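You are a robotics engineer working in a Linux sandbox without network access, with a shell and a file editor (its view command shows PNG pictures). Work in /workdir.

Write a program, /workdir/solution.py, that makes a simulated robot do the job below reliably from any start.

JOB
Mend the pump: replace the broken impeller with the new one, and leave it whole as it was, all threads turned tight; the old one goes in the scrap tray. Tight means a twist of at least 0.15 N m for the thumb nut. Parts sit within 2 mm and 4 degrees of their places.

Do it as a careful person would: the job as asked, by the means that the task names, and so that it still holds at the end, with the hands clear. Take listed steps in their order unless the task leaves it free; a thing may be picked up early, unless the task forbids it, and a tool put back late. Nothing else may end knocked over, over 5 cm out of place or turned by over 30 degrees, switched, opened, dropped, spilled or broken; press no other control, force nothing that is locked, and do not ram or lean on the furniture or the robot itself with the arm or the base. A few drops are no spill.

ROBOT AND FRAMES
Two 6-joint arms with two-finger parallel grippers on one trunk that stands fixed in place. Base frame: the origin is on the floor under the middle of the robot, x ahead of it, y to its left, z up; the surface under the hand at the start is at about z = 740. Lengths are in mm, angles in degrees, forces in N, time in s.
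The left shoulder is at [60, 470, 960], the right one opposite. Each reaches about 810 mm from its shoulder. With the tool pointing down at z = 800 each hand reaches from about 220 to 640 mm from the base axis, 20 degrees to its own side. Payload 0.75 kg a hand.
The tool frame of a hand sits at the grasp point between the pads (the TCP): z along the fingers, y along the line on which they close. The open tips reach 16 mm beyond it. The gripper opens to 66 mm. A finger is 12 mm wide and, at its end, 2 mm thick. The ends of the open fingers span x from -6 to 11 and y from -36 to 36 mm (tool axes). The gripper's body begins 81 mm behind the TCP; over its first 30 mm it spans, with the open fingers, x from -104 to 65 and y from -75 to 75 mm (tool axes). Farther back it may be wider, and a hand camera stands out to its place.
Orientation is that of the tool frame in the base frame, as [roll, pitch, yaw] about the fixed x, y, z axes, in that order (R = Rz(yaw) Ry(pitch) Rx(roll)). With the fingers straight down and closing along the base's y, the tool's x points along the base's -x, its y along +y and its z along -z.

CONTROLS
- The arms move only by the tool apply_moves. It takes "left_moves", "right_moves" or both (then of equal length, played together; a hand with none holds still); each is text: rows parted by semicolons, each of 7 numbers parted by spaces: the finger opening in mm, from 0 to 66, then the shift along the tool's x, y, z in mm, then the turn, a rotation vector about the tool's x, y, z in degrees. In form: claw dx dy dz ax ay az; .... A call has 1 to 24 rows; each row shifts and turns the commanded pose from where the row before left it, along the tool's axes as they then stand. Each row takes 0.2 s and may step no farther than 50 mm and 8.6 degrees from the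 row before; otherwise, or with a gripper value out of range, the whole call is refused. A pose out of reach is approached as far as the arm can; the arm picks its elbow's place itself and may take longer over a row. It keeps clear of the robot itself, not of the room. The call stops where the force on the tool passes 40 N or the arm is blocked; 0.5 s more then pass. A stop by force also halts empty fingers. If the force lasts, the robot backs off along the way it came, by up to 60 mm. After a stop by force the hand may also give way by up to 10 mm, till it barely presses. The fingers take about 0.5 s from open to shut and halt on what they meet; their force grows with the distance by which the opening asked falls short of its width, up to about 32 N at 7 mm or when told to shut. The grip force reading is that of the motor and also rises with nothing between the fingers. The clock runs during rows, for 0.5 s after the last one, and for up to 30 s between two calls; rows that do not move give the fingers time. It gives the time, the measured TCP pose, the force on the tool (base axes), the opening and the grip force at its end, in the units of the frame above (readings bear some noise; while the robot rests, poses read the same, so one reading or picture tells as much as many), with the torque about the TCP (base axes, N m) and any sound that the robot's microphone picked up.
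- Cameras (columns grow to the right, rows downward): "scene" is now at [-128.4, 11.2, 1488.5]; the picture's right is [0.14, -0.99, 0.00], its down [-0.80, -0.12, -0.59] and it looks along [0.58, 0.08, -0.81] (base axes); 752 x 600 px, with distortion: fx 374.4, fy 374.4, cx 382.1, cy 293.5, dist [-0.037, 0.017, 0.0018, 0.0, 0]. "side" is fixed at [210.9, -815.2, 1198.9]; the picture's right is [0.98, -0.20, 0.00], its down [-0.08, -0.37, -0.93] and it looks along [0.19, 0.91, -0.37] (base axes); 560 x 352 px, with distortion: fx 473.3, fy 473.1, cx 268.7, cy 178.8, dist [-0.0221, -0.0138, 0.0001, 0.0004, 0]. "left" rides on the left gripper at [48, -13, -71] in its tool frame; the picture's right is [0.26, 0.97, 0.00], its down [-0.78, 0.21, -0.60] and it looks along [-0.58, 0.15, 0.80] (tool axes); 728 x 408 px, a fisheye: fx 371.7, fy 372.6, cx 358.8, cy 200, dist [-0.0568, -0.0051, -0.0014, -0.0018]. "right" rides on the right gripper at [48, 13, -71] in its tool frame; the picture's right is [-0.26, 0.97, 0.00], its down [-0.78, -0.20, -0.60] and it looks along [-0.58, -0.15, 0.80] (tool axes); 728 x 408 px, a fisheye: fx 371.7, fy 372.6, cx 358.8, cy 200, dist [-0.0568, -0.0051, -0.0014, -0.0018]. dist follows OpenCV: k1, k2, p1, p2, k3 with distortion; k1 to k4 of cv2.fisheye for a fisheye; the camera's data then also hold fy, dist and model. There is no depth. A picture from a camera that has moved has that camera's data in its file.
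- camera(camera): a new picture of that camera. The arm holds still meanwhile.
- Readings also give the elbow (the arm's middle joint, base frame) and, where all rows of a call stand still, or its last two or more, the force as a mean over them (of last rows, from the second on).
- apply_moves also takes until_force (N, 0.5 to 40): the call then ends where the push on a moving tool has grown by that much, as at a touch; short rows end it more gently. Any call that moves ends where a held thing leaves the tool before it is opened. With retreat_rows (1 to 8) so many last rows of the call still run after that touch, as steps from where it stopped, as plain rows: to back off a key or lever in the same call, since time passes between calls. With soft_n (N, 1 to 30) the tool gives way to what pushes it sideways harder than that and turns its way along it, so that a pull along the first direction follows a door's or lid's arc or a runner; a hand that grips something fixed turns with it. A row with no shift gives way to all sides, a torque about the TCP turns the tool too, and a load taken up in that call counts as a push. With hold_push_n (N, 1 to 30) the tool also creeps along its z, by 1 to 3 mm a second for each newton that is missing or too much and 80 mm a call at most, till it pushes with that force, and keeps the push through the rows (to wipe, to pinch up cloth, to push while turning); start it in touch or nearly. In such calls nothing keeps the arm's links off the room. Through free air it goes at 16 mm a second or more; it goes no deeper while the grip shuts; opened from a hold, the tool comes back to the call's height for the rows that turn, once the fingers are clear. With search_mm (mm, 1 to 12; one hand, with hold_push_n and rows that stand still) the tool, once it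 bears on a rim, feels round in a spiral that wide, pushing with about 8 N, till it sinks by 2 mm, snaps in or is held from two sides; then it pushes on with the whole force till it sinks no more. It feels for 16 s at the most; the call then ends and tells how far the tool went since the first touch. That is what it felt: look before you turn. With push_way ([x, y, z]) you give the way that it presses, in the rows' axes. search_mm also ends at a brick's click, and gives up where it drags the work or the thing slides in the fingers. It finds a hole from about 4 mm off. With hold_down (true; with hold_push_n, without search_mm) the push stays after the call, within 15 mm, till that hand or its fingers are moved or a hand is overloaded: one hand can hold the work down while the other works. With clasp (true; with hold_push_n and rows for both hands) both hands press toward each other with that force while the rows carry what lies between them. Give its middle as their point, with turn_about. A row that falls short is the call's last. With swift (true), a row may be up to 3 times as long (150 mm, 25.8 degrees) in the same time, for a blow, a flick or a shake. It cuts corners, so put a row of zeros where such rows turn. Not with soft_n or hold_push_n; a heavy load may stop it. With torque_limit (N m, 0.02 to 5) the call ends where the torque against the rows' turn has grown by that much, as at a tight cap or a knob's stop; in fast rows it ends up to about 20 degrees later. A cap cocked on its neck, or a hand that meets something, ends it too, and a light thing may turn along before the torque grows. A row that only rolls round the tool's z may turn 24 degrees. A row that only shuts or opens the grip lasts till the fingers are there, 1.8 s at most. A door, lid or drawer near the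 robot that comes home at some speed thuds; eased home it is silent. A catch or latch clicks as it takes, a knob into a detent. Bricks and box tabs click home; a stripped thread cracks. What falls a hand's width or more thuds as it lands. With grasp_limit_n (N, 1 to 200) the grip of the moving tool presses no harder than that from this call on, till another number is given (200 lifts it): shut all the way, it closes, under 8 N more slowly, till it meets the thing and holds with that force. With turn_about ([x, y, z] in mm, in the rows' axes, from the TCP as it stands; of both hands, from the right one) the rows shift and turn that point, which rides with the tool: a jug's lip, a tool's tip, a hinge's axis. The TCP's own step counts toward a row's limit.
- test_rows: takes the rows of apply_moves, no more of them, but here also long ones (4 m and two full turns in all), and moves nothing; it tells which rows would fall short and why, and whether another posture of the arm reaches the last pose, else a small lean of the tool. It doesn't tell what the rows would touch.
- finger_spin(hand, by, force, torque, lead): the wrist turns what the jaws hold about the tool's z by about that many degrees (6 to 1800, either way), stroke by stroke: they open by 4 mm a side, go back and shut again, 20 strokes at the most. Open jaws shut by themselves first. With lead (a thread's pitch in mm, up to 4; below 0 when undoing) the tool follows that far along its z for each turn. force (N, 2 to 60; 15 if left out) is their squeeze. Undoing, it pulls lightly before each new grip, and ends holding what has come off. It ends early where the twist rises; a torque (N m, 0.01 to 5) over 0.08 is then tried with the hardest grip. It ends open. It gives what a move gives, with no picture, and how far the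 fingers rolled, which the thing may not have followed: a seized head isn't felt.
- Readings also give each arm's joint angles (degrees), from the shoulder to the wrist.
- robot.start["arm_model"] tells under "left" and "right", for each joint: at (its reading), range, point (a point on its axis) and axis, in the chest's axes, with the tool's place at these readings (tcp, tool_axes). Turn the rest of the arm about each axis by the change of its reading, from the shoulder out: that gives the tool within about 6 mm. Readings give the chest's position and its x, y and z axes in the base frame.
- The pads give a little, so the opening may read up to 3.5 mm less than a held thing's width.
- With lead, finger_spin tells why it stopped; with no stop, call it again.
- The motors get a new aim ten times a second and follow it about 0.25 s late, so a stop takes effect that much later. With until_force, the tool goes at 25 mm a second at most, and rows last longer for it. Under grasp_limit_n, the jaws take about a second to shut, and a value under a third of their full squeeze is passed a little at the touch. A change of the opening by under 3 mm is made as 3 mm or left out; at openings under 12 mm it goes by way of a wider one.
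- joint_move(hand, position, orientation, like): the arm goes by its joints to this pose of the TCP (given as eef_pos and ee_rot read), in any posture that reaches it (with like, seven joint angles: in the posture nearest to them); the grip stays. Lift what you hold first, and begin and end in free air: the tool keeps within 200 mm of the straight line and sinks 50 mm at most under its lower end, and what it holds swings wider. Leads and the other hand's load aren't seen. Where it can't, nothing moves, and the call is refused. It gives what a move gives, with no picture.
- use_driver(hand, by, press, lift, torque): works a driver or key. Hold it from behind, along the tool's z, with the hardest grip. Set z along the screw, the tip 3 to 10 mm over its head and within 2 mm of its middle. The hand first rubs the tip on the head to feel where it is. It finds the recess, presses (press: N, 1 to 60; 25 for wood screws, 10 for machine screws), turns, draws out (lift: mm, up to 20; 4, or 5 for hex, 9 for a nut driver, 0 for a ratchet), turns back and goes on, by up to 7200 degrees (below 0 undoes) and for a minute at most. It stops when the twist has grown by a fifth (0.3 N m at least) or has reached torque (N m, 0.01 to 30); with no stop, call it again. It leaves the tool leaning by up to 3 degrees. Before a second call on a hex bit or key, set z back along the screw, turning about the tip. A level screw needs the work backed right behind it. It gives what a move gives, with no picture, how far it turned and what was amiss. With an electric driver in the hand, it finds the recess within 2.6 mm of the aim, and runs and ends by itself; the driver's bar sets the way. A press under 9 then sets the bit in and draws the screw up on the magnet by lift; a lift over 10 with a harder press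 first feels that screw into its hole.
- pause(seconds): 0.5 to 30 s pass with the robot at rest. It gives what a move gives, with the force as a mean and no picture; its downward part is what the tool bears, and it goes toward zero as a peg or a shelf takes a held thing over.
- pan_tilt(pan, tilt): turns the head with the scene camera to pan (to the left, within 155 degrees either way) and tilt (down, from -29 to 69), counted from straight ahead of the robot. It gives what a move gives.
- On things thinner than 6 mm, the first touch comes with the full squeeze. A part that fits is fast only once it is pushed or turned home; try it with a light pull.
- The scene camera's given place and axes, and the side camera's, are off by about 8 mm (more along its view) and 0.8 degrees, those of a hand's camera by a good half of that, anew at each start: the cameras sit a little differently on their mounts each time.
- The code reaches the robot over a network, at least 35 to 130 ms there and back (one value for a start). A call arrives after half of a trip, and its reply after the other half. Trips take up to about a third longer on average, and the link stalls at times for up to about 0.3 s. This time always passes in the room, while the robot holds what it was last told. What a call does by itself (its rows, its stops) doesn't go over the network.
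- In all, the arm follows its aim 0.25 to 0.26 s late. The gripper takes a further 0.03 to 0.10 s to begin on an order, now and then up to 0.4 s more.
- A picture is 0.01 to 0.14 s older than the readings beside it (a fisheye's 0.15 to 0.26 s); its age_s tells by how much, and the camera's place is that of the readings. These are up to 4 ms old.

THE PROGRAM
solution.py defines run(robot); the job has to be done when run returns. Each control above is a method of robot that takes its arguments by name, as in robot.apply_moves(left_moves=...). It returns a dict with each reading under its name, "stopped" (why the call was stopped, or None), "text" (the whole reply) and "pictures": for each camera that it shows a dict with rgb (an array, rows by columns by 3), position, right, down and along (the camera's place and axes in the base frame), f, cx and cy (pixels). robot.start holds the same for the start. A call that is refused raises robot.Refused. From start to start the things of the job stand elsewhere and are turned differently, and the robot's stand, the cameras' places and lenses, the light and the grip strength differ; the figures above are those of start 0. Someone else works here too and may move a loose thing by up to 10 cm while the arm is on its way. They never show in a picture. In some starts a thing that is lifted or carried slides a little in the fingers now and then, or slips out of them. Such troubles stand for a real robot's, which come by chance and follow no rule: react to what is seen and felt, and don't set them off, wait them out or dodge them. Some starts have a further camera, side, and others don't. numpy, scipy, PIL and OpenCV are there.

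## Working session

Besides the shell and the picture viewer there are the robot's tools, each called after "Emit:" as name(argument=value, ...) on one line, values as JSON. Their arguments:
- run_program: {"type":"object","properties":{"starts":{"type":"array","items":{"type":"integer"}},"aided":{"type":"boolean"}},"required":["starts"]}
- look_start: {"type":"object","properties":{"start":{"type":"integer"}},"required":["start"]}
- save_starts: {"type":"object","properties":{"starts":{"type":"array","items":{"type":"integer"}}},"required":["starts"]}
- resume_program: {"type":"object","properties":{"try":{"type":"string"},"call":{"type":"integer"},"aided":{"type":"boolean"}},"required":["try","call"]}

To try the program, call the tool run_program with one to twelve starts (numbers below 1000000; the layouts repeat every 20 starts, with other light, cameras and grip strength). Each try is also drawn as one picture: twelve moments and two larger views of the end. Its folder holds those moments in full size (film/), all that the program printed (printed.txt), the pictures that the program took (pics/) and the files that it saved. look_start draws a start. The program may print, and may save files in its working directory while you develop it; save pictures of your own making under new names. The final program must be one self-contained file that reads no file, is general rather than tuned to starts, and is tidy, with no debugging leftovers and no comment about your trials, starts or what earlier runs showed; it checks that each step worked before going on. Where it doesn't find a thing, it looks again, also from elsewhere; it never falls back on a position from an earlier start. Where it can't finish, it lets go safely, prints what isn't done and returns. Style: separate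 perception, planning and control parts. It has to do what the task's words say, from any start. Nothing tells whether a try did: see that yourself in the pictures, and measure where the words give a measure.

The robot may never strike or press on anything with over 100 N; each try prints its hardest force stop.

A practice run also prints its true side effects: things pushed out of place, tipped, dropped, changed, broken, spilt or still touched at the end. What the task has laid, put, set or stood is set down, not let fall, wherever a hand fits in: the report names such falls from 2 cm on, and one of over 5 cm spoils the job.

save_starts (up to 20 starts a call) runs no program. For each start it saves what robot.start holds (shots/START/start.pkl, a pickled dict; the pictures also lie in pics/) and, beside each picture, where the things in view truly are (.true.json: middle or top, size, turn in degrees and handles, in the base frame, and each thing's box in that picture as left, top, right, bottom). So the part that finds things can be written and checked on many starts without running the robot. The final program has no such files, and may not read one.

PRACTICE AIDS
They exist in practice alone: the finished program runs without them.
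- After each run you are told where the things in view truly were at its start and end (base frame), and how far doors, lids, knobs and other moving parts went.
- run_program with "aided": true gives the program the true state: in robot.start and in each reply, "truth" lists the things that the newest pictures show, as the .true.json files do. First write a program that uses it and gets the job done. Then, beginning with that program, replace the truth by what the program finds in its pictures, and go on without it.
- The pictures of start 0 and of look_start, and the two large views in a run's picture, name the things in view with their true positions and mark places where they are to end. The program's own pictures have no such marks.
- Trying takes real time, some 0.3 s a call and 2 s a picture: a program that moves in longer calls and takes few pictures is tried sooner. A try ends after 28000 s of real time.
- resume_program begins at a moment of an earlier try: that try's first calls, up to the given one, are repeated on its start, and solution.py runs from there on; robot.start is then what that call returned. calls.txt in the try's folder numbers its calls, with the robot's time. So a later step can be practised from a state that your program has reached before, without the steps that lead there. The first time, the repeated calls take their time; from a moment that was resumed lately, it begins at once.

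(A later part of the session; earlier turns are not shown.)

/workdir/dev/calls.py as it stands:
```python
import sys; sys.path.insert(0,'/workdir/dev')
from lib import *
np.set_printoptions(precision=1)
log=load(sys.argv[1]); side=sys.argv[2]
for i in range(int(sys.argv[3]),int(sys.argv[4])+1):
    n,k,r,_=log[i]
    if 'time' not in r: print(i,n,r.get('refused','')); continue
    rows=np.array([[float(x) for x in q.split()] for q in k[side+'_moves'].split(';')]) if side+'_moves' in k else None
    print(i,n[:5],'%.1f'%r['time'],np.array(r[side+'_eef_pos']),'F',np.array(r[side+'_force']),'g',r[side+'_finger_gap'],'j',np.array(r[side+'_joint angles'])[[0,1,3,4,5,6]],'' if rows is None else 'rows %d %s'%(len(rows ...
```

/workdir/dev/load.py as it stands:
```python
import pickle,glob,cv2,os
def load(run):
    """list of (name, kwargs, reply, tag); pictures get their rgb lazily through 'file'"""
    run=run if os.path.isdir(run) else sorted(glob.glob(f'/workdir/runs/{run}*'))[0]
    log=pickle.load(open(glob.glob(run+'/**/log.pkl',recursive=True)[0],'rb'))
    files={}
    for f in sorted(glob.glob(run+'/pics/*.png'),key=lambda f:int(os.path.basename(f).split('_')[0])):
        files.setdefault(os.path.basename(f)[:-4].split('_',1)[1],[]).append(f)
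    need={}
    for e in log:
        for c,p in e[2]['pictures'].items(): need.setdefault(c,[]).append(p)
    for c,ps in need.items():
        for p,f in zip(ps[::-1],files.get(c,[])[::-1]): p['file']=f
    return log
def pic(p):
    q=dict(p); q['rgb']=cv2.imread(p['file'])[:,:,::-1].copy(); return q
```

Emit:
run_program(starts=[21,22,23,25,26,30,31,35,36,37,38,39], aided=true)

```text
start 21: the program ran to its end; ended at 1227 s after 924 calls; force stops 3, the hardest at 56 N; side effects: none; picture: runs/040_start21/film.png
truly, at the start (base frame, mm): pump motor middle [314.0, 7.0, 784.0], turned -73.0 degrees; pump cover middle [326.0, 8.0, 835.0], turned -73.0 degrees; new impeller middle [368.0, 306.0, 757.0], turned -99.0 degrees; thumb nut middle [364.0, 22.0, 831.0], turned -73.0 degrees; thumb nut middle [279.0, 45.0, 831.0], turned -73.0 degrees; thumb nut middle [307.0, -45.0, 831.0], turned -73.0 degrees; broken impeller middle [313.0, 7.0, 822.0], turned -73.0 degrees; scrap tray top [339.0, -194.0, 744.0], turned 95.0 degrees; scrap tray middle [339.0, -194.0, 755.0], turned -85.0 degrees; brown parts board middle [400.0, 240.0, 749.0], turned -90.0 degrees; pump leaflet middle [698.0, -79.0, 873.0], turned -90.0 degrees; green plug middle [348.0, -418.0, 770.0], turned -90.0 degrees; black plug middle [310.0, -418.0, 770.0], turned -90.0 degrees; brown plug middle [386.0, -418.0, 770.0], turned -90.0 degrees; blue plug middle [424.0, -418.0, 770.0], turned -90.0 degrees
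truly, at the end (base frame, mm): pump motor middle [314.0, 8.0, 784.0], turned -72.0 degrees; pump cover middle [326.0, 9.0, 835.0], turned -72.0 degrees; new impeller middle [314.0, 8.0, 822.0], turned -149.0 degrees; thumb nut middle [364.0, 23.0, 831.0], turned -14.0 degrees; thumb nut middle [388.0, 180.0, 757.0], turned 111.0 degrees; thumb nut middle [469.0, -181.0, 758.0], turned 60.0 degrees; broken impeller middle [333.0, -194.0, 755.0], turned -88.0 degrees; scrap tray top [339.0, -194.0, 744.0], turned 95.0 degrees; green plug middle [348.0, -418.0, 770.0], turned -90.0 degrees; black plug middle [310.0, -418.0, 770.0], turned -90.0 degrees; brown plug middle [386.0, -418.0, 770.0], turned -90.0 degrees; blue plug middle [424.0, -418.0, 770.0], turned -90.0 degrees; folded work shorts middle [412.0, 537.0, 764.0], turned -89.0 degrees; scrap tray middle [339.0, -194.0, 755.0], turned -85.0 degrees; brown parts board middle [400.0, 240.0, 749.0], turned -90.0 degrees; folded work shorts middle [403.0, 532.0, 748.0], turned -91.0 degrees
Done: find the things.
Done: take off thumb nut 1.
Done: take off thumb nut 2.
Done: take off thumb nut 3.
Done: take off the cover.
Done: put the broken impeller in the scrap tray.
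Done: press the new impeller on.
Done: put the cover on.
Done: screw thumb nut 1 tight.
Mishap: the thumb nut is gone.
Mishap: the thumb nut is nowhere to be seen.
Mishap: the right arm stopped: stopped (right hand): the force on the tool passed its limit at 48 N (the readings are from after the stop); the commanded pose is now the measured one.
Mishap: the right arm stopped: stopped in row 3 (right hand): the force on the tool passed its limit at 56 N (the readings are from after the stop); the commanded pose is now the measured one.
Mishap: the right arm stopped: stopped in row 4 (right hand): the force on the tool passed its limit at 48 N (the readings are from after the stop); the commanded pose is now the measured one.
Not done: screw thumb nut 2 tight; screw thumb nut 3 tight.

start 22: the program ran to its end; ended at 2441 s after 2018 calls; force stops 0; side effects: none; picture: runs/040_start22/film.png
truly, at the start (base frame, mm): pump motor middle [468.0, -80.0, 784.0], turned -75.0 degrees; pump cover middle [480.0, -79.0, 835.0], turned -75.0 degrees; new impeller middle [500.0, 193.0, 757.0], turned 165.0 degrees; thumb nut middle [518.0, -66.0, 831.0], turned -75.0 degrees; thumb nut middle [434.0, -40.0, 831.0], turned -75.0 degrees; thumb nut middle [459.0, -131.0, 831.0], turned -75.0 degrees; scrap tray top [648.0, -232.0, 744.0], turned 108.0 degrees; brown parts board middle [560.0, 137.0, 749.0], turned -89.0 degrees
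truly, at the end (base frame, mm): pump motor middle [465.0, -81.0, 784.0], turned -74.0 degrees; pump cover middle [476.0, -80.0, 835.0], turned -74.0 degrees; new impeller middle [465.0, -81.0, 822.0], turned -141.0 degrees; thumb nut middle [515.0, -67.0, 831.0], turned -32.0 degrees; thumb nut middle [431.0, -41.0, 831.0], turned 53.0 degrees; thumb nut middle [456.0, -132.0, 831.0], turned 102.0 degrees; broken impeller middle [642.0, -259.0, 755.0], turned -101.0 degrees; scrap tray top [648.0, -232.0, 744.0], turned 108.0 degrees; black plug middle [460.0, -518.0, 770.0], turned -90.0 degrees; green plug middle [498.0, -518.0, 770.0], turned -90.0 degrees; brown plug middle [536.0, -518.0, 770.0], turned -90.0 degrees; folded work shorts middle [562.0, 437.0, 764.0], turned -89.0 degrees; folded work shorts middle [553.0, 432.0, 748.0], turned -91.0 degrees; blue plug middle [574.0, -518.0, 770.0], turned -90.0 degrees; brown parts board middle [560.0, 137.0, 749.0], turned -89.0 degrees
Done: find the things.
Done: take off thumb nut 1.
Done: take off thumb nut 2.
Done: take off thumb nut 3.
Done: take off the cover.
Done: put the broken impeller in the scrap tray.
Done: press the new impeller on.
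Done: put the cover on.
Done: screw thumb nut 1 tight.
Done: screw thumb nut 2 tight.
Done: screw thumb nut 3 tight.

start 23: the program ran to its end; ended at 1560 s after 1196 calls; force stops 0; side effects: none; picture: runs/040_start23/film.png
truly, at the start (base frame, mm): pump motor middle [418.0, -97.0, 784.0], turned -117.0 degrees; pump cover middle [427.0, -105.0, 835.0], turned -117.0 degrees; new impeller middle [457.0, 161.0, 757.0], turned -102.0 degrees; thumb nut middle [464.0, -121.0, 831.0], turned -117.0 degrees; thumb nut middle [419.0, -45.0, 831.0], turned -117.0 degrees; thumb nut middle [377.0, -130.0, 831.0], turned -117.0 degrees; scrap tray top [333.0, -290.0, 744.0], turned 92.0 degrees; brown parts board middle [400.0, 127.0, 749.0], turned -88.0 degrees; scrap tray middle [333.0, -290.0, 755.0], turned -88.0 degrees; green plug middle [348.0, -518.0, 770.0], turned -90.0 degrees; black plug middle [310.0, -518.0, 770.0], turned -90.0 degrees; brown plug middle [386.0, -518.0, 770.0], turned -90.0 degrees; blue plug middle [424.0, -518.0, 770.0], turned -90.0 degrees; pump leaflet middle [682.0, -180.0, 873.0], turned -89.0 degrees
truly, at the end (base frame, mm): pump motor middle [416.0, -99.0, 784.0], turned -117.0 degrees; pump cover middle [426.0, -107.0, 835.0], turned -117.0 degrees; new impeller middle [416.0, -99.0, 822.0], turned -133.0 degrees; thumb nut middle [462.0, -123.0, 831.0], turned -120.0 degrees; thumb nut middle [417.0, -47.0, 831.0], turned -42.0 degrees; thumb nut middle [375.0, -131.0, 831.0], turned 30.0 degrees; broken impeller middle [335.0, -288.0, 755.0], turned -131.0 degrees; scrap tray top [333.0, -290.0, 744.0], turned 92.0 degrees; green plug middle [348.0, -518.0, 770.0], turned -90.0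 degrees; black plug middle [310.0, -518.0, 770.0], turned -90.0 degrees; folded work shorts middle [412.0, 437.0, 764.0], turned -89.0 degrees; brown plug middle [386.0, -518.0, 770.0], turned -90.0 degrees; blue plug middle [424.0, -518.0, 770.0], turned -90.0 degrees; folded work shorts middle [403.0, 432.0, 748.0], turned -91.0 degrees; scrap tray middle [333.0, -290.0, 755.0], turned -88.0 degrees; brown parts board middle [400.0, 127.0, 749.0], turned -88.0 degrees
Done: find the things.
Done: take off thumb nut 1.
Done: take off thumb nut 2.
Done: take off thumb nut 3.
Done: take off the cover.
Done: put the broken impeller in the scrap tray.
Mishap: the new impeller is gone.
Done: press the new impeller on.
Done: put the cover on.
Done: screw thumb nut 1 tight.
Done: screw thumb nut 2 tight.
Done: screw thumb nut 3 tight.

start 25: the program ran to its end; ended at 2681 s after 2011 calls; force stops 0; side effects: none; picture: runs/040_start25/film.png
truly, at the start (base frame, mm): pump motor middle [489.0, -101.0, 784.0], turned -126.0 degrees; pump cover middle [497.0, -109.0, 835.0], turned -126.0 degrees; new impeller middle [352.0, 146.0, 757.0], turned 3.0 degrees; thumb nut middle [531.0, -131.0, 831.0], turned -126.0 degrees; thumb nut middle [499.0, -49.0, 831.0], turned -126.0 degrees; thumb nut middle [443.0, -126.0, 831.0], turned -126.0 degrees; scrap tray top [506.0, -320.0, 744.0], turned 115.0 degrees; scrap tray middle [506.0, -320.0, 755.0], turned -65.0 degrees; brown parts board middle [370.0, 133.0, 749.0], turned -92.0 degrees; brown plug middle [386.0, -518.0, 770.0], turned -90.0 degrees; blue plug middle [424.0, -518.0, 770.0], turned -90.0 degrees; green plug middle [348.0, -518.0, 770.0], turned -90.0 degrees; black plug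 middle [310.0, -518.0, 770.0], turned -90.0 degrees; pump leaflet middle [709.0, -194.0, 873.0], turned -90.0 degrees
truly, at the end (base frame, mm): pump motor middle [484.0, -100.0, 784.0], turned -125.0 degrees; pump cover middle [493.0, -108.0, 835.0], turned -125.0 degrees; new impeller middle [484.0, -100.0, 822.0], turned 42.0 degrees; thumb nut middle [527.0, -129.0, 831.0], turned -57.0 degrees; thumb nut middle [493.0, -48.0, 831.0], turned -85.0 degrees; thumb nut middle [439.0, -126.0, 831.0], turned -23.0 degrees; broken impeller middle [511.0, -315.0, 755.0], turned -146.0 degrees; scrap tray top [506.0, -320.0, 744.0], turned 115.0 degrees; black plug middle [310.0, -518.0, 770.0], turned -90.0 degrees; green plug middle [348.0, -518.0, 770.0], turned -90.0 degrees; brown plug middle [386.0, -518.0, 770.0], turned -90.0 degrees; folded work shorts middle [412.0, 437.0, 764.0], turned -89.0 degrees; blue plug middle [424.0, -518.0, 770.0], turned -90.0 degrees; folded work shorts middle [402.0, 432.0, 748.0], turned -91.0 degrees; scrap tray middle [506.0, -320.0, 755.0], turned -65.0 degrees; brown parts board middle [370.0, 133.0, 749.0], turned -92.0 degrees
Done: find the things.
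Done: take off thumb nut 1.
Done: take off thumb nut 2.
Done: take off thumb nut 3.
Done: take off the cover.
Done: put the broken impeller in the scrap tray.
Done: press the new impeller on.
Done: put the cover on.
Done: screw thumb nut 1 tight.
Done: screw thumb nut 2 tight.
Done: screw thumb nut 3 tight.

start 26: the program ran to its end; ended at 1487 s after 1079 calls; force stops 0; side effects: none; picture: runs/040_start26/film.png
truly, at the start (base frame, mm): pump motor middle [369.0, 68.0, 784.0], turned -72.0 degrees; pump cover middle [381.0, 69.0, 835.0], turned -72.0 degrees; new impeller middle [507.0, 336.0, 757.0], turned -36.0 degrees; thumb nut middle [418.0, 84.0, 831.0], turned -72.0 degrees; thumb nut middle [333.0, 105.0, 831.0], turned -72.0 degrees; thumb nut middle [363.0, 16.0, 831.0], turned -72.0 degrees; scrap tray top [427.0, -126.0, 744.0], turned 91.0 degrees; scrap tray middle [427.0, -126.0, 755.0], turned -89.0 degrees; brown parts board middle [450.0, 290.0, 749.0], turned -90.0 degrees; black plug middle [360.0, -368.0, 770.0], turned -90.0 degrees; green plug middle [398.0, -368.0, 770.0], turned -90.0 degrees
truly, at the end (base frame, mm): pump motor middle [369.0, 68.0, 784.0], turned -72.0 degrees; pump cover middle [381.0, 69.0, 835.0], turned -72.0 degrees; new impeller middle [369.0, 68.0, 822.0], turned -143.0 degrees; thumb nut middle [418.0, 84.0, 831.0], turned 160.0 degrees; thumb nut middle [333.0, 106.0, 831.0], turned 13.0 degrees; thumb nut middle [362.0, 16.0, 831.0], turned 54.0 degrees; broken impeller middle [426.0, -125.0, 755.0], turned -92.0 degrees; scrap tray top [427.0, -126.0, 744.0], turned 91.0 degrees; black plug middle [360.0, -368.0, 770.0], turned -90.0 degrees; green plug middle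 [398.0, -368.0, 770.0], turned -90.0 degrees; brown plug middle [436.0, -368.0, 770.0], turned -90.0 degrees; blue plug middle [474.0, -368.0, 770.0], turned -90.0 degrees; brown parts board middle [450.0, 290.0, 749.0], turned -90.0 degrees; folded work shorts middle [462.0, 587.0, 764.0], turned -89.0 degrees; folded work shorts middle [453.0, 582.0, 748.0], turned -91.0 degrees; scrap tray middle [427.0, -126.0, 755.0], turned -89.0 degrees
Done: find the things.
Done: take off thumb nut 1.
Done: take off thumb nut 2.
Done: take off thumb nut 3.
Done: take off the cover.
Done: put the broken impeller in the scrap tray.
Done: press the new impeller on.
Done: put the cover on.
Done: screw thumb nut 1 tight.
Done: screw thumb nut 2 tight.
Done: screw thumb nut 3 tight.

start 30: the program ran to its end; ended at 2770 s after 2158 calls; force stops 0; side effects: none; picture: runs/040_start30/film.png
truly, at the start (base frame, mm): pump motor middle [453.0, 27.0, 784.0], turned -101.0 degrees; pump cover middle [464.0, 23.0, 835.0], turned -101.0 degrees; new impeller middle [459.0, 282.0, 757.0], turned -171.0 degrees; thumb nut middle [504.0, 17.0, 831.0], turned -101.0 degrees; thumb nut middle [440.0, 78.0, 831.0], turned -101.0 degrees; thumb nut middle [422.0, -15.0, 831.0], turned -101.0 degrees; scrap tray top [379.0, -179.0, 744.0], turned 121.0 degrees; scrap tray middle [379.0, -179.0, 755.0], turned -59.0 degrees; green plug middle [398.0, -418.0, 770.0], turned -90.0 degrees; black plug middle [360.0, -418.0, 770.0], turned -90.0 degrees; brown plug middle [436.0, -418.0, 770.0], turned -90.0 degrees; blue plug middle [474.0, -418.0, 770.0], turned -90.0 degrees; brown parts board middle [450.0, 240.0, 749.0], turned -90.0 degrees; pump leaflet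 middle [737.0, -91.0, 873.0], turned -91.0 degrees
truly, at the end (base frame, mm): pump motor middle [454.0, 38.0, 784.0], turned -94.0 degrees; pump cover middle [466.0, 35.0, 835.0], turned -95.0 degrees; new impeller middle [454.0, 38.0, 822.0], turned 135.0 degrees; thumb nut middle [506.0, 34.0, 831.0], turned 44.0 degrees; thumb nut middle [436.0, 87.0, 831.0], turned 38.0 degrees; thumb nut middle [429.0, -7.0, 831.0], turned 1.0 degrees; broken impeller middle [387.0, -170.0, 755.0], turned -125.0 degrees; scrap tray top [379.0, -179.0, 744.0], turned 121.0 degrees; black plug middle [360.0, -418.0, 770.0], turned -90.0 degrees; green plug middle [398.0, -418.0, 770.0], turned -90.0 degrees; brown plug middle [436.0, -418.0, 770.0], turned -90.0 degrees; blue plug middle [474.0, -418.0, 770.0], turned -90.0 degrees; folded work shorts middle [462.0, 537.0, 764.0], turned -89.0 degrees; folded work shorts middle [452.0, 532.0, 748.0], turned -91.0 degrees; brown parts board middle [450.0, 240.0, 749.0], turned -90.0 degrees; scrap tray middle [379.0, -179.0, 755.0], turned -59.0 degrees
Done: find the things.
Done: take off thumb nut 1.
Done: take off thumb nut 2.
Done: take off thumb nut 3.
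Done: take off the cover.
Done: put the broken impeller in the scrap tray.
Done: press the new impeller on.
Mishap: the left hand does not get to its place.
Done: put the cover on.
Done: screw thumb nut 1 tight.
Mishap: the thumb nut is not down tight.
Done: screw thumb nut 2 tight.
Done: screw thumb nut 3 tight.

start 31: the program ran to its end; ended at 3198 s after 2395 calls; force stops 0; side effects: none; picture: runs/040_start31/film.png
truly, at the start (base frame, mm): pump motor middle [550.0, -130.0, 784.0], turned -41.0 degrees; pump cover middle [560.0, -122.0, 835.0], turned -41.0 degrees; new impeller middle [494.0, 127.0, 757.0], turned 122.0 degrees; thumb nut middle [584.0, -91.0, 831.0], turned -41.0 degrees; thumb nut middle [500.0, -116.0, 831.0], turned -41.0 degrees; thumb nut middle [572.0, -177.0, 831.0], turned -41.0 degrees; scrap tray top [543.0, -339.0, 744.0], turned 66.0 degrees; scrap tray middle [543.0, -339.0, 755.0], turned -114.0 degrees; brown parts board middle [450.0, 90.0, 749.0], turned -90.0 degrees; green plug middle [398.0, -568.0, 770.0], turned -90.0 degrees; black plug middle [360.0, -568.0, 770.0], turned -90.0 degrees; brown plug middle [436.0, -568.0, 770.0], turned -90.0 degrees; blue plug middle [474.0, -568.0, 770.0], turned -90.0 degrees; pump leaflet middle [769.0, -244.0, 873.0], turned -90.0 degrees
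truly, at the end (base frame, mm): pump motor middle [547.0, -130.0, 784.0], turned -42.0 degrees; pump cover middle [556.0, -123.0, 835.0], turned -42.0 degrees; new impeller middle [547.0, -130.0, 822.0], turned 124.0 degrees; thumb nut middle [581.0, -92.0, 831.0], turned -143.0 degrees; thumb nut middle [497.0, -115.0, 831.0], turned 95.0 degrees; thumb nut middle [567.0, -178.0, 831.0], turned 28.0 degrees; broken impeller middle [542.0, -335.0, 755.0], turned -60.0 degrees; scrap tray top [543.0, -339.0, 744.0], turned 66.0 degrees; folded work shorts middle [462.0, 387.0, 764.0], turned -89.0 degrees; black plug middle [360.0, -568.0, 770.0], turned -90.0 degrees; green plug middle [398.0, -568.0, 770.0], turned -90.0 degrees; folded work shorts middle [453.0, 382.0, 748.0], turned -91.0 degrees; brown plug middle [436.0, -568.0, 770.0], turned -90.0 degrees; blue plug middle [474.0, -568.0, 770.0], turned -90.0 degrees; scrap tray middle [543.0, -339.0, 755.0], turned -114.0 degrees; brown parts board middle [450.0, 90.0, 749.0], turned -90.0 degrees
Done: find the things.
Done: take off thumb nut 1.
Done: take off thumb nut 2.
Done: take off thumb nut 3.
Done: take off the cover.
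Done: put the broken impeller in the scrap tray.
Done: press the new impeller on.
Done: put the cover on.
Done: screw thumb nut 1 tight.
Done: screw thumb nut 2 tight.
Done: screw thumb nut 3 tight.

start 35: the program ran to its end; ended at 1914 s after 1430 calls; force stops 0; side effects: none; picture: runs/040_start35/film.png
truly, at the start (base frame, mm): pump motor middle [441.0, 20.0, 784.0], turned -58.0 degrees; pump cover middle [452.0, 24.0, 835.0], turned -58.0 degrees; new impeller middle [420.0, 258.0, 757.0], turned 88.0 degrees; thumb nut middle [485.0, 47.0, 831.0], turned -58.0 degrees; thumb nut middle [397.0, 48.0, 831.0], turned -58.0 degrees; thumb nut middle [447.0, -32.0, 831.0], turned -58.0 degrees; scrap tray top [531.0, -216.0, 744.0], turned 116.0 degrees; brown parts board middle [450.0, 240.0, 749.0], turned -90.0 degrees; scrap tray middle [531.0, -216.0, 755.0], turned -64.0 degrees; black plug middle [360.0, -418.0, 770.0], turned -90.0 degrees; green plug middle [398.0, -418.0, 770.0], turned -90.0 degrees
truly, at the end (base frame, mm): pump motor middle [442.0, 29.0, 784.0], turned -55.0 degrees; pump cover middle [453.0, 34.0, 835.0], turned -56.0 degrees; new impeller middle [442.0, 29.0, 822.0], turned 43.0 degrees; thumb nut middle [485.0, 58.0, 831.0], turned -95.0 degrees; thumb nut middle [397.0, 55.0, 831.0], turned -66.0 degrees; thumb nut middle [450.0, -23.0, 831.0], turned -60.0 degrees; broken impeller middle [530.0, -208.0, 755.0], turned -107.0 degrees; scrap tray top [531.0, -216.0, 744.0], turned 116.0 degrees; black plug middle [360.0, -418.0, 770.0], turned -90.0 degrees; green plug middle [398.0, -418.0, 770.0], turned -90.0 degrees; brown plug middle [436.0, -418.0, 770.0], turned -90.0 degrees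; blue plug middle [474.0, -418.0, 770.0], turned -90.0 degrees; folded work shorts middle [462.0, 537.0, 764.0], turned -89.0 degrees; folded work shorts middle [452.0, 532.0, 748.0], turned -91.0 degrees; brown parts board middle [450.0, 240.0, 749.0], turned -90.0 degrees; scrap tray middle [531.0, -216.0, 755.0], turned -64.0 degrees
Done: find the things.
Done: take off thumb nut 1.
Done: take off thumb nut 2.
Done: take off thumb nut 3.
Done: take off the cover.
Done: put the broken impeller in the scrap tray.
Done: press the new impeller on.
Done: put the cover on.
Done: screw thumb nut 1 tight.
Done: screw thumb nut 2 tight.
Done: screw thumb nut 3 tight.

start 36: the program ran to its end; ended at 1547 s after 1198 calls; force stops 0; side effects: none; picture: runs/040_start36/film.png
truly, at the start (base frame, mm): pump motor middle [414.0, -89.0, 784.0], turned -77.0 degrees; pump cover middle [426.0, -89.0, 835.0], turned -77.0 degrees; new impeller middle [480.0, 167.0, 757.0], turned -12.0 degrees; thumb nut middle [465.0, -77.0, 831.0], turned -77.0 degrees; thumb nut middle [382.0, -48.0, 831.0], turned -77.0 degrees; thumb nut middle [403.0, -140.0, 831.0], turned -77.0 degrees; broken impeller middle [413.0, -88.0, 822.0], turned -77.0 degrees; scrap tray top [377.0, -299.0, 744.0], turned 101.0 degrees; brown parts board middle [451.0, 136.0, 749.0], turned -91.0 degrees; scrap tray middle [377.0, -299.0, 755.0], turned -79.0 degrees; pump leaflet middle [666.0, -208.0, 873.0], turned -87.0 degrees; black plug middle [360.0, -518.0, 770.0], turned -90.0 degrees; green plug middle [398.0, -518.0, 770.0], turned -90.0 degrees; brown plug middle [436.0, -518.0, 770.0], turned -90.0 degrees; blue plug middle [474.0, -518.0, 770.0], turned -90.0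 degrees; folded work shorts middle [462.0, 437.0, 764.0], turned -89.0 degrees
truly, at the end (base frame, mm): pump motor middle [411.0, -90.0, 784.0], turned -76.0 degrees; pump cover middle [424.0, -90.0, 835.0], turned -76.0 degrees; new impeller middle [411.0, -90.0, 822.0], turned 48.0 degrees; thumb nut middle [462.0, -78.0, 831.0], turned 29.0 degrees; thumb nut middle [379.0, -50.0, 831.0], turned -5.0 degrees; thumb nut middle [401.0, -141.0, 831.0], turned 23.0 degrees; broken impeller middle [380.0, -295.0, 755.0], turned -92.0 degrees; scrap tray top [377.0, -299.0, 744.0], turned 101.0 degrees; black plug middle [360.0, -518.0, 770.0], turned -90.0 degrees; green plug middle [398.0, -518.0, 770.0], turned -90.0 degrees; folded work shorts middle [462.0, 437.0, 764.0], turned -89.0 degrees; brown plug middle [436.0, -518.0, 770.0], turned -90.0 degrees; scrap tray middle [377.0, -299.0, 755.0], turned -79.0 degrees; folded work shorts middle [452.0, 432.0, 748.0], turned -91.0 degrees; blue plug middle [474.0, -518.0, 770.0], turned -90.0 degrees; brown parts board middle [451.0, 136.0, 749.0], turned -91.0 degrees
Done: find the things.
Done: take off thumb nut 1.
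Done: take off thumb nut 2.
Done: take off thumb nut 3.
Done: take off the cover.
Done: put the broken impeller in the scrap tray.
Done: press the new impeller on.
Done: put the cover on.
Done: screw thumb nut 1 tight.
Done: screw thumb nut 2 tight.
Done: screw thumb nut 3 tight.

start 37: the program ran to its end; ended at 1835 s after 1388 calls; force stops 0; side effects: none; picture: runs/040_start37/film.png
truly, at the start (base frame, mm): pump motor middle [356.0, -40.0, 784.0], turned -58.0 degrees; pump cover middle [368.0, -35.0, 835.0], turned -58.0 degrees; new impeller middle [428.0, 222.0, 757.0], turned -15.0 degrees; thumb nut middle [401.0, -12.0, 831.0], turned -58.0 degrees; thumb nut middle [313.0, -11.0, 831.0], turned -58.0 degrees; thumb nut middle [363.0, -91.0, 831.0], turned -58.0 degrees; broken impeller middle [355.0, -39.0, 822.0], turned -58.0 degrees; scrap tray top [434.0, -239.0, 744.0], turned 95.0 degrees; brown parts board middle [391.0, 181.0, 749.0], turned -91.0 degrees; scrap tray middle [434.0, -239.0, 755.0], turned -85.0 degrees; black plug middle [310.0, -468.0, 770.0], turned -90.0 degrees; green plug middle [348.0, -468.0, 770.0], turned -90.0 degrees; brown plug middle [386.0, -468.0, 770.0], turned -90.0 degrees; blue plug middle [424.0, -468.0, 770.0], turned -90.0 degrees; pump leaflet middle [714.0, -147.0, 873.0], turned -89.0 degrees
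truly, at the end (base frame, mm): pump motor middle [355.0, -39.0, 784.0], turned -60.0 degrees; pump cover middle [367.0, -35.0, 835.0], turned -60.0 degrees; new impeller middle [355.0, -39.0, 822.0], turned -61.0 degrees; thumb nut middle [400.0, -13.0, 831.0], turned 68.0 degrees; thumb nut middle [312.0, -9.0, 831.0], turned 85.0 degrees; thumb nut middle [360.0, -91.0, 831.0], turned 72.0 degrees; broken impeller middle [434.0, -234.0, 755.0], turned -88.0 degrees; scrap tray top [434.0, -239.0, 744.0], turned 95.0 degrees; green plug middle [348.0, -468.0, 770.0], turned -90.0 degrees; black plug middle [310.0, -468.0, 770.0], turned -90.0 degrees; brown plug middle [386.0, -468.0, 770.0], turned -90.0 degrees; blue plug middle [424.0, -468.0, 770.0], turned -90.0 degrees; folded work shorts middle [412.0, 487.0, 764.0], turned -89.0 degrees; folded work shorts middle [403.0, 482.0, 748.0], turned -91.0 degrees; scrap tray middle [434.0, -239.0, 755.0], turned -85.0 degrees; brown parts board middle [391.0, 181.0, 749.0], turned -91.0 degrees
Done: find the things.
Done: take off thumb nut 1.
Done: take off thumb nut 2.
Done: take off thumb nut 3.
Done: take off the cover.
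Done: put the broken impeller in the scrap tray.
Done: press the new impeller on.
Done: put the cover on.
Done: screw thumb nut 1 tight.
Done: screw thumb nut 2 tight.
Done: screw thumb nut 3 tight.

start 38: the program ran to its end; ended at 1774 s after 1388 calls; force stops 0; side effects: none; picture: runs/040_start38/film.png
truly, at the start (base frame, mm): pump motor middle [386.0, 67.0, 784.0], turned -104.0 degrees; pump cover middle [397.0, 62.0, 835.0], turned -104.0 degrees; new impeller middle [457.0, 346.0, 757.0], turned -71.0 degrees; thumb nut middle [436.0, 54.0, 831.0], turned -104.0 degrees; thumb nut middle [376.0, 118.0, 831.0], turned -104.0 degrees; thumb nut middle [353.0, 27.0, 831.0], turned -104.0 degrees; scrap tray top [328.0, -151.0, 744.0], turned 85.0 degrees; scrap tray middle [328.0, -151.0, 755.0], turned -95.0 degrees; brown parts board middle [399.0, 286.0, 749.0], turned -90.0 degrees; green plug middle [348.0, -368.0, 770.0], turned -90.0 degrees; black plug middle [310.0, -368.0, 770.0], turned -90.0 degrees; brown plug middle [386.0, -368.0, 770.0], turned -90.0 degrees; blue plug middle [424.0, -368.0, 770.0], turned -90.0 degrees; pump leaflet middle [706.0, -34.0, 873.0], turned -87.0 degrees; folded work shorts middle [412.0, 587.0, 764.0], turned -89.0 degrees
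truly, at the end (base frame, mm): pump motor middle [386.0, 70.0, 784.0], turned -103.0 degrees; pump cover middle [398.0, 64.0, 835.0], turned -103.0 degrees; new impeller middle [386.0, 70.0, 822.0], turned -51.0 degrees; thumb nut middle [437.0, 58.0, 831.0], turned 7.0 degrees; thumb nut middle [375.0, 120.0, 831.0], turned -32.0 degrees; thumb nut middle [354.0, 29.0, 831.0], turned 22.0 degrees; broken impeller middle [327.0, -147.0, 755.0], turned -114.0 degrees; scrap tray top [328.0, -151.0, 744.0], turned 85.0 degrees; green plug middle [348.0, -368.0, 770.0], turned -90.0 degrees; black plug middle [310.0, -368.0, 770.0], turned -90.0 degrees; brown plug middle [386.0, -368.0, 770.0], turned -90.0 degrees; blue plug middle [424.0, -368.0, 770.0], turned -90.0 degrees; brown parts board middle [399.0, 286.0, 749.0], turned -90.0 degrees; folded work shorts middle [412.0, 587.0, 764.0], turned -89.0 degrees; folded work shorts middle [403.0, 582.0, 748.0], turned -91.0 degrees; scrap tray middle [328.0, -151.0, 755.0], turned -95.0 degrees
Done: find the things.
Done: take off thumb nut 1.
Done: take off thumb nut 2.
Done: take off thumb nut 3.
Done: take off the cover.
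Done: put the broken impeller in the scrap tray.
Mishap: the fingers did not close on the new impeller.
Mishap: the new impeller has slid in the fingers.
Done: press the new impeller on.
Done: put the cover on.
Done: screw thumb nut 1 tight.
Done: screw thumb nut 2 tight.
Done: screw thumb nut 3 tight.

start 39: the program ran to its end; ended at 1473 s after 1144 calls; force stops 0; side effects: none; picture: runs/040_start39/film.png
truly, at the start (base frame, mm): pump motor middle [330.0, 19.0, 784.0], turned -69.0 degrees; pump cover middle [342.0, 21.0, 835.0], turned -69.0 degrees; new impeller middle [350.0, 251.0, 757.0], turned 156.0 degrees; thumb nut middle [379.0, 38.0, 831.0], turned -69.0 degrees; thumb nut middle [293.0, 55.0, 831.0], turned -69.0 degrees; thumb nut middle [327.0, -33.0, 831.0], turned -69.0 degrees; broken impeller middle [329.0, 20.0, 822.0], turned -69.0 degrees; scrap tray top [392.0, -194.0, 744.0], turned 126.0 degrees; scrap tray middle [392.0, -194.0, 755.0], turned -54.0 degrees; brown plug middle [386.0, -418.0, 770.0], turned -90.0 degrees; green plug middle [348.0, -418.0, 770.0], turned -90.0 degrees; blue plug middle [424.0, -418.0, 770.0], turned -90.0 degrees; black plug middle [310.0, -418.0, 770.0], turned -90.0 degrees; pump leaflet middle [699.0, -88.0, 873.0], turned -90.0 degrees; brown parts board middle [400.0, 240.0, 749.0], turned -90.0 degrees
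truly, at the end (base frame, mm): pump motor middle [329.0, 21.0, 784.0], turned -68.0 degrees; pump cover middle [341.0, 23.0, 835.0], turned -68.0 degrees; new impeller middle [329.0, 21.0, 822.0], turned 122.0 degrees; thumb nut middle [378.0, 40.0, 831.0], turned 71.0 degrees; thumb nut middle [292.0, 57.0, 831.0], turned -82.0 degrees; thumb nut middle [326.0, -31.0, 831.0], turned 98.0 degrees; broken impeller middle [394.0, -189.0, 755.0], turned -94.0 degrees; scrap tray top [392.0, -194.0, 744.0], turned 126.0 degrees; green plug middle [348.0, -418.0, 770.0], turned -90.0 degrees; black plug middle [310.0, -418.0, 770.0], turned -90.0 degrees; brown plug middle [386.0, -418.0, 770.0], turned -90.0 degrees; blue plug middle [424.0, -418.0, 770.0], turned -90.0 degrees; folded work shorts middle [412.0, 537.0, 764.0], turned -89.0 degrees; folded work shorts middle [402.0, 532.0, 748.0], turned -91.0 degrees; brown parts board middle [400.0, 240.0, 749.0], turned -90.0 degrees; scrap tray middle [392.0, -194.0, 755.0], turned -54.0 degrees
Done: find the things.
Done: take off thumb nut 1.
Done: take off thumb nut 2.
Done: take off thumb nut 3.
Done: take off the cover.
Done: put the broken impeller in the scrap tray.
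Done: press the new impeller on.
Done: put the cover on.
Done: screw thumb nut 1 tight.
Done: screw thumb nut 2 tight.
Done: screw thumb nut 3 tight.
```

```bash
cd /workdir
grep -n "=====" runs/040_start21/dev.txt | tail -8; awk '/===== thumb nut/{n++} n>=5' runs/040_start21/dev.txt | cut -c1-210 | head -90
```

```text
183: 423  579  mount ===== new impeller
220: 489  649  mount ===== cover
262: 580  743  mount ===== thumb nut
333: 717  932  mount ===== thumb nut
342: 733  952  mount ===== thumb nut
360: 823 1076  mount ===== thumb nut
371: 864 1134  mount ===== thumb nut
380: 891 1173  mount ===== thumb nut
 717  932  mount ===== thumb nut
 722  939   see_standing> 0.93/58 d [-0.8 -0.7 -0.6  0.  -0.2 -0. ] (318.5 166.6 744.9 y-51.7 t0.2) true [319, 167, 764] y144 t0
 722  939   take thumb nut left h-50 l0 c0.2
 724  942    !! None heard: thud
 726  944    settle> n1 [1.3 0.6 1.7] reach 402
 728  945    see_standing> 0.20/56 d [-12.1   3.   -0.2  -0.1   0.   -0. ] (313.4 178.0 744.7 y-51.7 t0.1) true [388, 180, 757] y111 t81
 728  945  recover ***** the thumb nut is gone
 730  948   grip> p [318.1 167.5 800.2] F [-1.1  0.6  1.9] tw 0.01 gap 46.3
 733  952   grip> p [ 323.6 -398.6 1014.6] F [-3.6 -0.8 -1.6] tw 0.01 gap 64.2
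 733  952  mount ===== thumb nut
 736  955   see_standing> 0.24/55 d [ -9.9 -20.4  -0.    0.1  -0.    0. ] (296.4 161.7 744.9 y-51.7 t0.1) true [388, 180, 757] y111 t81
 736  955   search thumb nut
 744  964    see_standing> 0.43/54 d [-17.5   0.4  -0.    0.    0.    0. ] (376.2 185.1 746.0 y0.0 t0.0) true [388, 180, 757] y111 t81
 749  970    see_standing> 0.12/60 d [-16.6 -10.2  -0.    0.   -0.1  -0. ] (414.8 19.3 740.0 y-0.0 t0.1) true [364, 23, 831] y-14 t0
 755  981    see_standing> 0.46/68 d [-5.7 29.7 -0.2  0.3  0.3  0. ] (715.4 -71.2 739.8 y0.0 t0.4) true [469, -181, 758] y60 t0
 765  994    see_standing> 0.48/56 d [-10.5  -1.6  -0.4  -0.3  -0.2   0. ] (375.8 179.6 745.6 y0.0 t0.3) true [388, 180, 757] y111 t81
 770 1000    see_standing> 0.29/58 d [-30.8  -6.9   0.1  -0.   -0.1   0. ] (391.7 14.5 740.1 y0.0 t0.1) true [364, 23, 831] y-14 t0
 776 1010    see_standing> 0.41/61 d [-23.   -1.   -0.1   0.   -0.1   0. ] (673.2 -170.0 739.9 y0.0 t0.1) true [469, -181, 758] y60 t0
 786 1023    see_standing> 0.42/55 d [-15.1  -2.   -0.3  -0.    0.1   0. ] (374.7 182.8 745.7 y0.0 t0.1) true [388, 180, 757] y111 t81
 791 1029    see_standing> 0.06/50 d [-18.6  17.3  -0.   -0.1   0.1   0. ] (408.7 50.3 740.0 y0.0 t0.1) true [364, 23, 831] y-14 t0
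 797 1039    see_standing> 0.30/81 d [-10.7   4.1  -0.2   0.1  -0.3  -0. ] (693.0 -160.6 739.8 y-0.0 t0.3) true [469, -181, 758] y60 t0
 807 1052    see_standing> 0.43/54 d [-17.6  -1.5  -0.1  -0.1   0.1   0. ] (374.7 182.9 745.9 y-0.0 t0.1) true [388, 180, 757] y111 t81
 812 1058    see_standing> 0.10/63 d [  6.6 -14.2  -0.1  -0.1   0.    0. ] (436.2 13.8 739.9 y-0.0 t0.1) true [364, 23, 831] y-14 t0
 818 1068    see_standing> 0.33/81 d [  0.5 -14.2  -0.2   0.2   0.   -0. ] (703.7 -181.4 739.8 y-0.0 t0.2) true [469, -181, 758] y60 t0
 818 1068  recover ***** the thumb nut is nowhere to be seen
 820 1072   grip> p [ 327.5  400.  1013.9] F [ 4.8 -2.   2.1] tw -0.08 gap 46.3
 822 1074   grip> p [ 660.5 -184.2  826. ] F [-12.6  -6.4   1.1] tw 0.06 gap 46.2
 823 1076  mount ===== thumb nut
 830 1085   see_standing> 0.31/55 d [-11.6   2.9   0.   -0.    0.   -0. ] (313.6 177.5 745.0 y-51.7 t0.1) true [388, 180, 757] y111 t81
 830 1085   search thumb nut
 838 1095    see_standing> 0.42/53 d [-17.9  -0.7   0.   -0.    0.1  -0. ] (374.5 183.7 746.0 y-0.0 t0.1) true [388, 180, 757] y111 t81
 843 1101    see_standing> 0.06/64 d [ 10.8 -18.3   0.1   0.    0.   -0. ] (440.8 9.6 740.1 y-0.0 t0.0) true [364, 23, 831] y-14 t0
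 850 1112    see_standing> 0.57/47 d [-30.   -3.7  -0.2   0.1  -0.2   0. ] (672.7 -170.4 739.8 y0.0 t0.2) true [469, -181, 758] y60 t0
 850 1112   take thumb nut right h26 l30 c30.6
 859 1127    !! stopped (right hand): the force on the tool passed its limit at 48 N (
 859 1127  recover ***** the right arm stopped: stopped (right hand): the force on the tool passed its limit at 48 N (the readings are from after the stop); the commanded pose is now the measured one
 861 1130   grip> p [ 329.1  400.6 1016.1] F [ 0.1 -0.3 -0.5] tw 0.04 gap 46.3
 863 1132   grip> p [ 659.8 -144.7  817.5] F [-5.7 -2.9  0.5] tw 0.04 gap 45.8
 864 1134  mount ===== thumb nut
 869 1143   see_standing> 0.41/80 d [28.9 -8.7 -0.1 -0.1  0.1  0. ] (701.6 -179.1 739.7 y0.0 t0.1) true [469, -181, 758] y60 t0
 869 1143   search thumb nut
 878 1156    see_standing> 0.38/81 d [ 13.8 -16.6   0.2   0.2   0.    0. ] (717.1 -182.5 740.2 y0.0 t0.2) true [469, -181, 758] y60 t0
 883 1162    see_standing> 0.34/79 d [11.1 19.1  0.1 -0.2  0.1  0. ] (714.5 -225.3 740.1 y-0.0 t0.2) true [469, -181, 758] y60 t0
 886 1167    !! stopped in row 3 (right hand): the force on the tool passed its limit 
 886 1167  recover ***** the right arm stopped: stopped in row 3 (right hand): the force on the tool passed its limit at 56 N (the readings are from after the stop); the commanded pose is now the measured one
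 888 1169   grip> p [ 329.4  401.1 1016.3] F [ 0.  -0.2 -0.2] tw 0.03 gap 56.3
 890 1171   grip> p [ 736.6 -120.2  914.8] F [-3.1 -0.4  1.2] tw 0.06 gap 45.8
 891 1173  mount ===== thumb nut
 894 1186   !! None left hand out of reach, approached as far as the arm can: row 15 (row 15: joint 2 at its e
 895 1187   !! None left hand out of reach, approached as far as the arm can: row 1 (row 1: joint 2 at its end
 897 1188   see_standing> 0.00/0 d [0. 0. 0. 0. 0. 0.] (763.0 -85.1 740.0 y0.0 t0.0) true [469, -181, 758] y60 t0
 897 1188   search thumb nut
 898 1191    !! None left hand out of reach, approached as far as the arm can: row 5 (row 5: joint 2 at its end
 899 1194    !! None left hand out of reach, approached as far as the arm can: row 13 (row 13: joint 4 at its e
 900 1196    !! None left hand out of reach, approached as far as the arm can: row 2 (row 2: joint 4 at its end
 903 1198    !! None left hand out of reach, approached as far as the arm can: row 1 (row 1: joint 4 at its end
 904 1198    !! None left hand out of reach, approached as far as the arm can: row 2 (row 2: joint 4 at its end
 906 1204    !! None right hand out of reach, approached as far as the arm can: row 4 (row 4: joint 2 at its en
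 908 1205    see_standing> 0.00/0 d [0. 0. 0. 0. 0. 0.] (767.0 -30.4 740.0 y0.0 t0.0) true [469, -181, 758] y60 t0
 909 1206    !! None left hand out of reach, approached as far as the arm can: row 1 (row 1: joint 4 at its end
 910 1208    !! None left hand out of reach, approached as far as the arm can: row 2 (row 2: joint 4 at its end
 912 1211    !! stopped in row 4 (right hand): the force on the tool passed its limit 
 912 1211  recover ***** None
 914 1213   grip> p [ 360.4  359.7 1034.4] F [-0.2  1.8  0.8] tw 0.05 gap 46.3
 917 1218   grip> p [ 660.7 -151.5  819.3] F [-1.  0.  1.] tw 0.05 gap 45.8
 919 1221  !! None left hand out of reach, approached as far as the arm can: row 2 (row 2: joint 4 at its end
 920 1222  !! None left hand out of reach, approached as far as the arm can: row 2 (row 2: joint 4 at its end
 924 1226  END ('pump motor', [314.0, 8.0, 784.0], -72.0, 0) ('pump cover', [326.0, 9.0, 835.0], -72.0, 0) ('new impeller', [314.0, 8.0, 822.0], -149.0, 0) ('thumb nut', [364.0, 23.0, 831.0], -14.0, 0) ('thumb 
```

View /workdir/runs/040_start21/film.png

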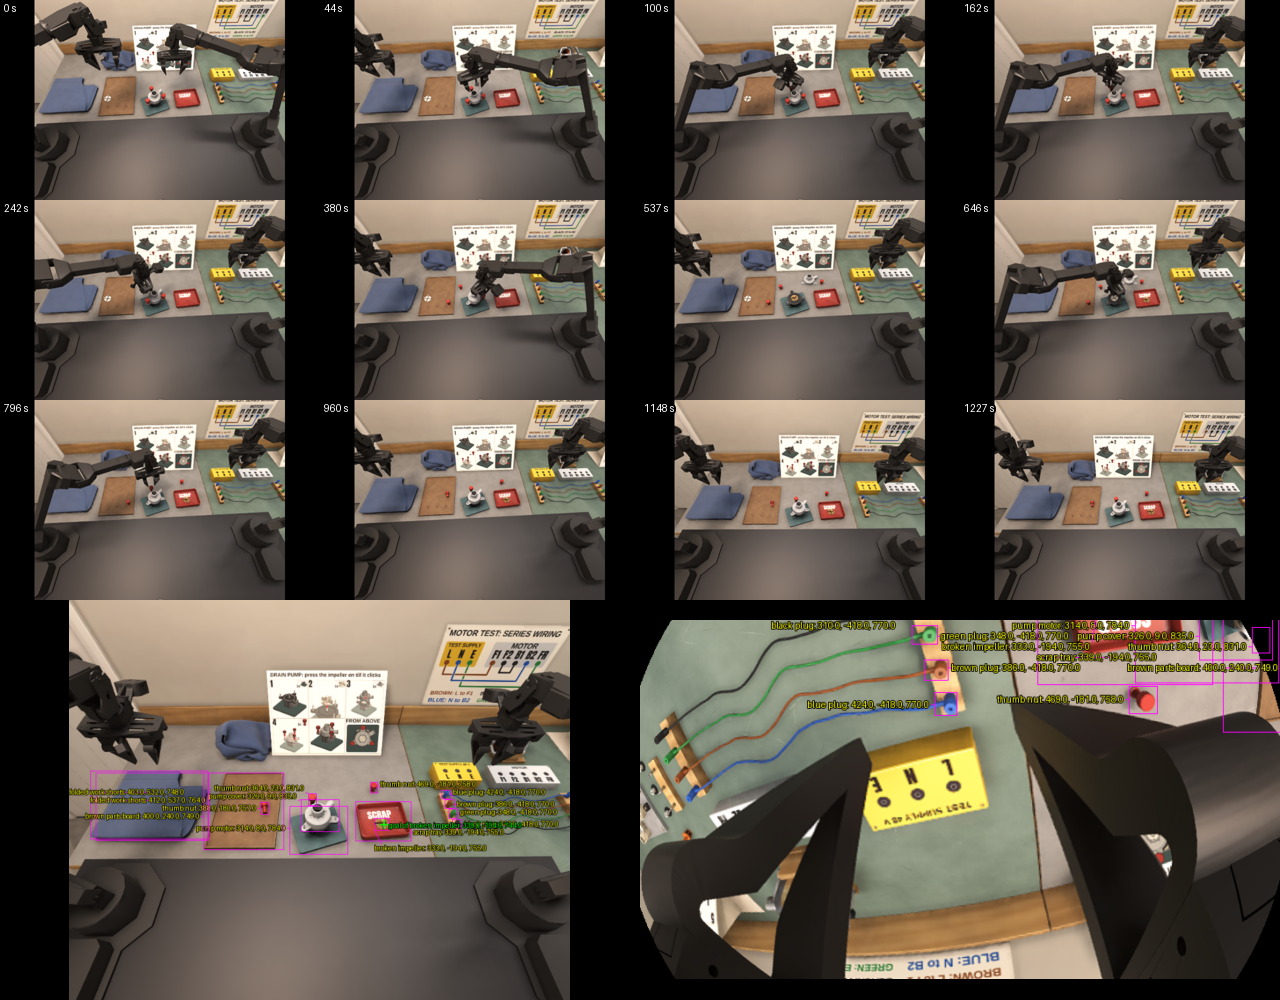

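```bash
cd /workdir; cat dev/lib.py; python3 dev/calls.py 040_start21 left 717 728; ls runs/040_start21/pics | tail -60 | head -20
```

```text
import glob,pickle,json,sys,os
sys.path.insert(0,'/workdir/dev')
exec(''.join(open(f).read() for f in sorted(glob.glob('/workdir/src/*.py'))))
from load import *
np.set_printoptions(precision=2, suppress=True, linewidth=200)
def shot(n):
    s=pickle.load(open(f'/workdir/shots/{n}/start.pkl','rb')); t={}
    for f in glob.glob(f'/workdir/shots/{n}/pics/*.true.json'):
        for q in json.load(open(f))['things']:
            if 'centre' in q and not any(o['centre']==q['centre'] for o in t.get(q['name'],[])): t.setdefault(q['name'],[]).append(q)
    return s,t
def overlay(view, items, sc=2):
    im = cv2.resize(view.rgb[:, :, ::-1], None, fx=sc, fy=sc, interpolation=cv2.INTER_CUBIC)
    for k, (shape, frame) in enumerate(items):
        P, px, n = view.outline(shape, frame)
        for p in px[view.shows(px)]:
            q = (p + .5) * sc - .5
            cv2.circle(im, (int(q[0] * 16), int(q[1] * 16)), 16, [(0, 255, 0), (255, 255, 0), (0, 255, 255)][k % 3], -1, cv2.LINE_AA, 4)
    return im
def fits_of(run):
    return pickle.load(open(sorted(glob.glob('/workdir/runs/'+run))[0]+'/fits.pkl','rb'))
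def view_of(f):
    v=View(pic(f['pic'])); v.camera=f['camera'].copy(); v.blind=cv2.imdecode(f['blind'],0); sh=Shape(); vars(sh).update(f['shape']); return v,sh
def crop(v,im,F,w=130,h=110,sc=2):
    c=(v.pixels(carry(F,(0,0,12)))*sc).astype(int); im=cv2.copyMakeBorder(im,400,400,400,400,0); return im[c[1]+400-h*sc:c[1]+400+h*sc,c[0]+400-w*sc:c[0]+400+w*sc]
def sheet(ims,cols,name='view/m.jpg'):
    ims=list(ims)+[ims[0]*0]*(-len(ims)%cols); cv2.imwrite('/workdir/'+name,np.vstack([np.hstack(ims[k:k+cols]) for k in range(0,len(ims),cols)]),[cv2.IMWRITE_JPEG_QUALITY,88])
def label(im,t): im=np.ascontiguousarray(im); cv2.putText(im,t,(4,16),0,.5,(0,0,0),3); cv2.putText(im,t,(4,16),0,.5,(0,255,255),1); return im
717 camera 
718 apply 934.1 [369.1  31.6 900.8] F [ 0.3 -0.2 -4.5] g 36.2 j [54.5 43.4 53.7  0.7 85.9 66.9] rows 2 [  0.6   1.4 -25.7  -0.3   0.   -0.3]  
719 apply 936.4 [319.5 177.5 905.4] F [ 5.8 -6.6 -1.1] g 36.2 j [ 48.2  13.6 102.6   0.6  65.6  -3.1] rows 8 [ 84.3 123.6   9.3  -0.5  -0.2  63.9]  
720 apply 937.5 [319.8 177.3 863.1] F [ 0.  -0.5  3.1] g 36.2 j [ 48.2  17.8 105.5   0.5  59.1  -3.3] rows 3 [-0.5 -0.5 50.9  0.   1.3 -0.2]  
721 pause 938.6 [319.7 177.6 862.2] F [ 0.9 -2.4  1.6] g 36.2 j [ 48.2  17.8 105.7   0.5  58.7  -3.3]   
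722 camera 
723 apply 940.8 [325.  171.1 834. ] F [-5.3  5.5  2.1] g 36.2 j [ 48.2  22.1 105.1   0.5  54.9  -3.3] rows 2 [-14.9  -0.   26.   -0.1  -1.    0.1]  
724 apply 942.2 [344.4 191.8 854.8] F [-0.6 -0.5 -3.9] g 36.2 j [ 45.5  19.6 104.5  -2.7  58.1  -5.7] rows 4 [  2.8  32.1 -30.5  -2.8  -0.6   1.8] ['heard: thud'] 
725 joint 943.1 [324.5 172.8 835.7] F [0.1 0.1 2.3] g 36.2 j [ 48.2  21.6 105.7   0.4  54.7  -3.3]   
726 joint 943.9 [323.8 172.8 813.1] F [ 0.5 -0.1  2.9] g 36.2 j [ 48.2  24.2 106.6   0.5  51.1  -3.2]   
727 pause 945.0 [323.6 172.9 812.8] F [2.5 0.1 2.7] g 36.2 j [ 48.2  24.3 106.7   0.5  51.   -3.2]   
728 camera 
789_left.json
789_left.png
793_scene.json
793_scene.png
797_left.json
797_left.png
802_left.json
802_left.png
808_right.json
808_right.png
814_scene.json
814_scene.png
818_left.json
818_left.png
823_left.json
823_left.png
829_right.json
829_right.png
835_scene.json
835_scene.png
```

```bash
cd /workdir; cat dev/load.py; python3 - <<'E'
import sys; sys.path.insert(0,'dev')
from lib import *
L=load('040_start21')
ims=[]
for k in (722,728,744,765):
    name,kw,r,_=L[k]; c=list(r['pictures'])[0]; p=r['pictures'][c]; print(k,c,{a:b for a,b in p.items() if a in('file','path')})
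E
ls runs/040_start21/pics | grep -E "^(7[23456])" | grep png
```

```text
import pickle,glob,cv2,os
def load(run):
    """list of (name, kwargs, reply, tag); pictures get their rgb lazily through 'file'"""
    run=run if os.path.isdir(run) else sorted(glob.glob(f'/workdir/runs/{run}*'))[0]
    log=pickle.load(open(glob.glob(run+'/**/log.pkl',recursive=True)[0],'rb'))
    files={}
    for f in sorted(glob.glob(run+'/pics/*.png'),key=lambda f:int(os.path.basename(f).split('_')[0])):
        files.setdefault(os.path.basename(f)[:-4].split('_',1)[1],[]).append(f)
    need={}
    for e in log:
        for c,p in e[2]['pictures'].items(): need.setdefault(c,[]).append(p)
    for c,ps in need.items():
        for p,f in zip(ps[::-1],files.get(c,[])[::-1]): p['file']=f
    return log
def pic(p):
    q=dict(p); q['rgb']=cv2.imread(p['file'])[:,:,::-1].copy(); return q
722 left {'file': '/workdir/runs/040_start21/pics/775_left.png'}
728 left {'file': '/workdir/runs/040_start21/pics/781_left.png'}
744 left {'file': '/workdir/runs/040_start21/pics/797_left.png'}
765 left {'file': '/workdir/runs/040_start21/pics/818_left.png'}
738_left.png
755_left.png
```

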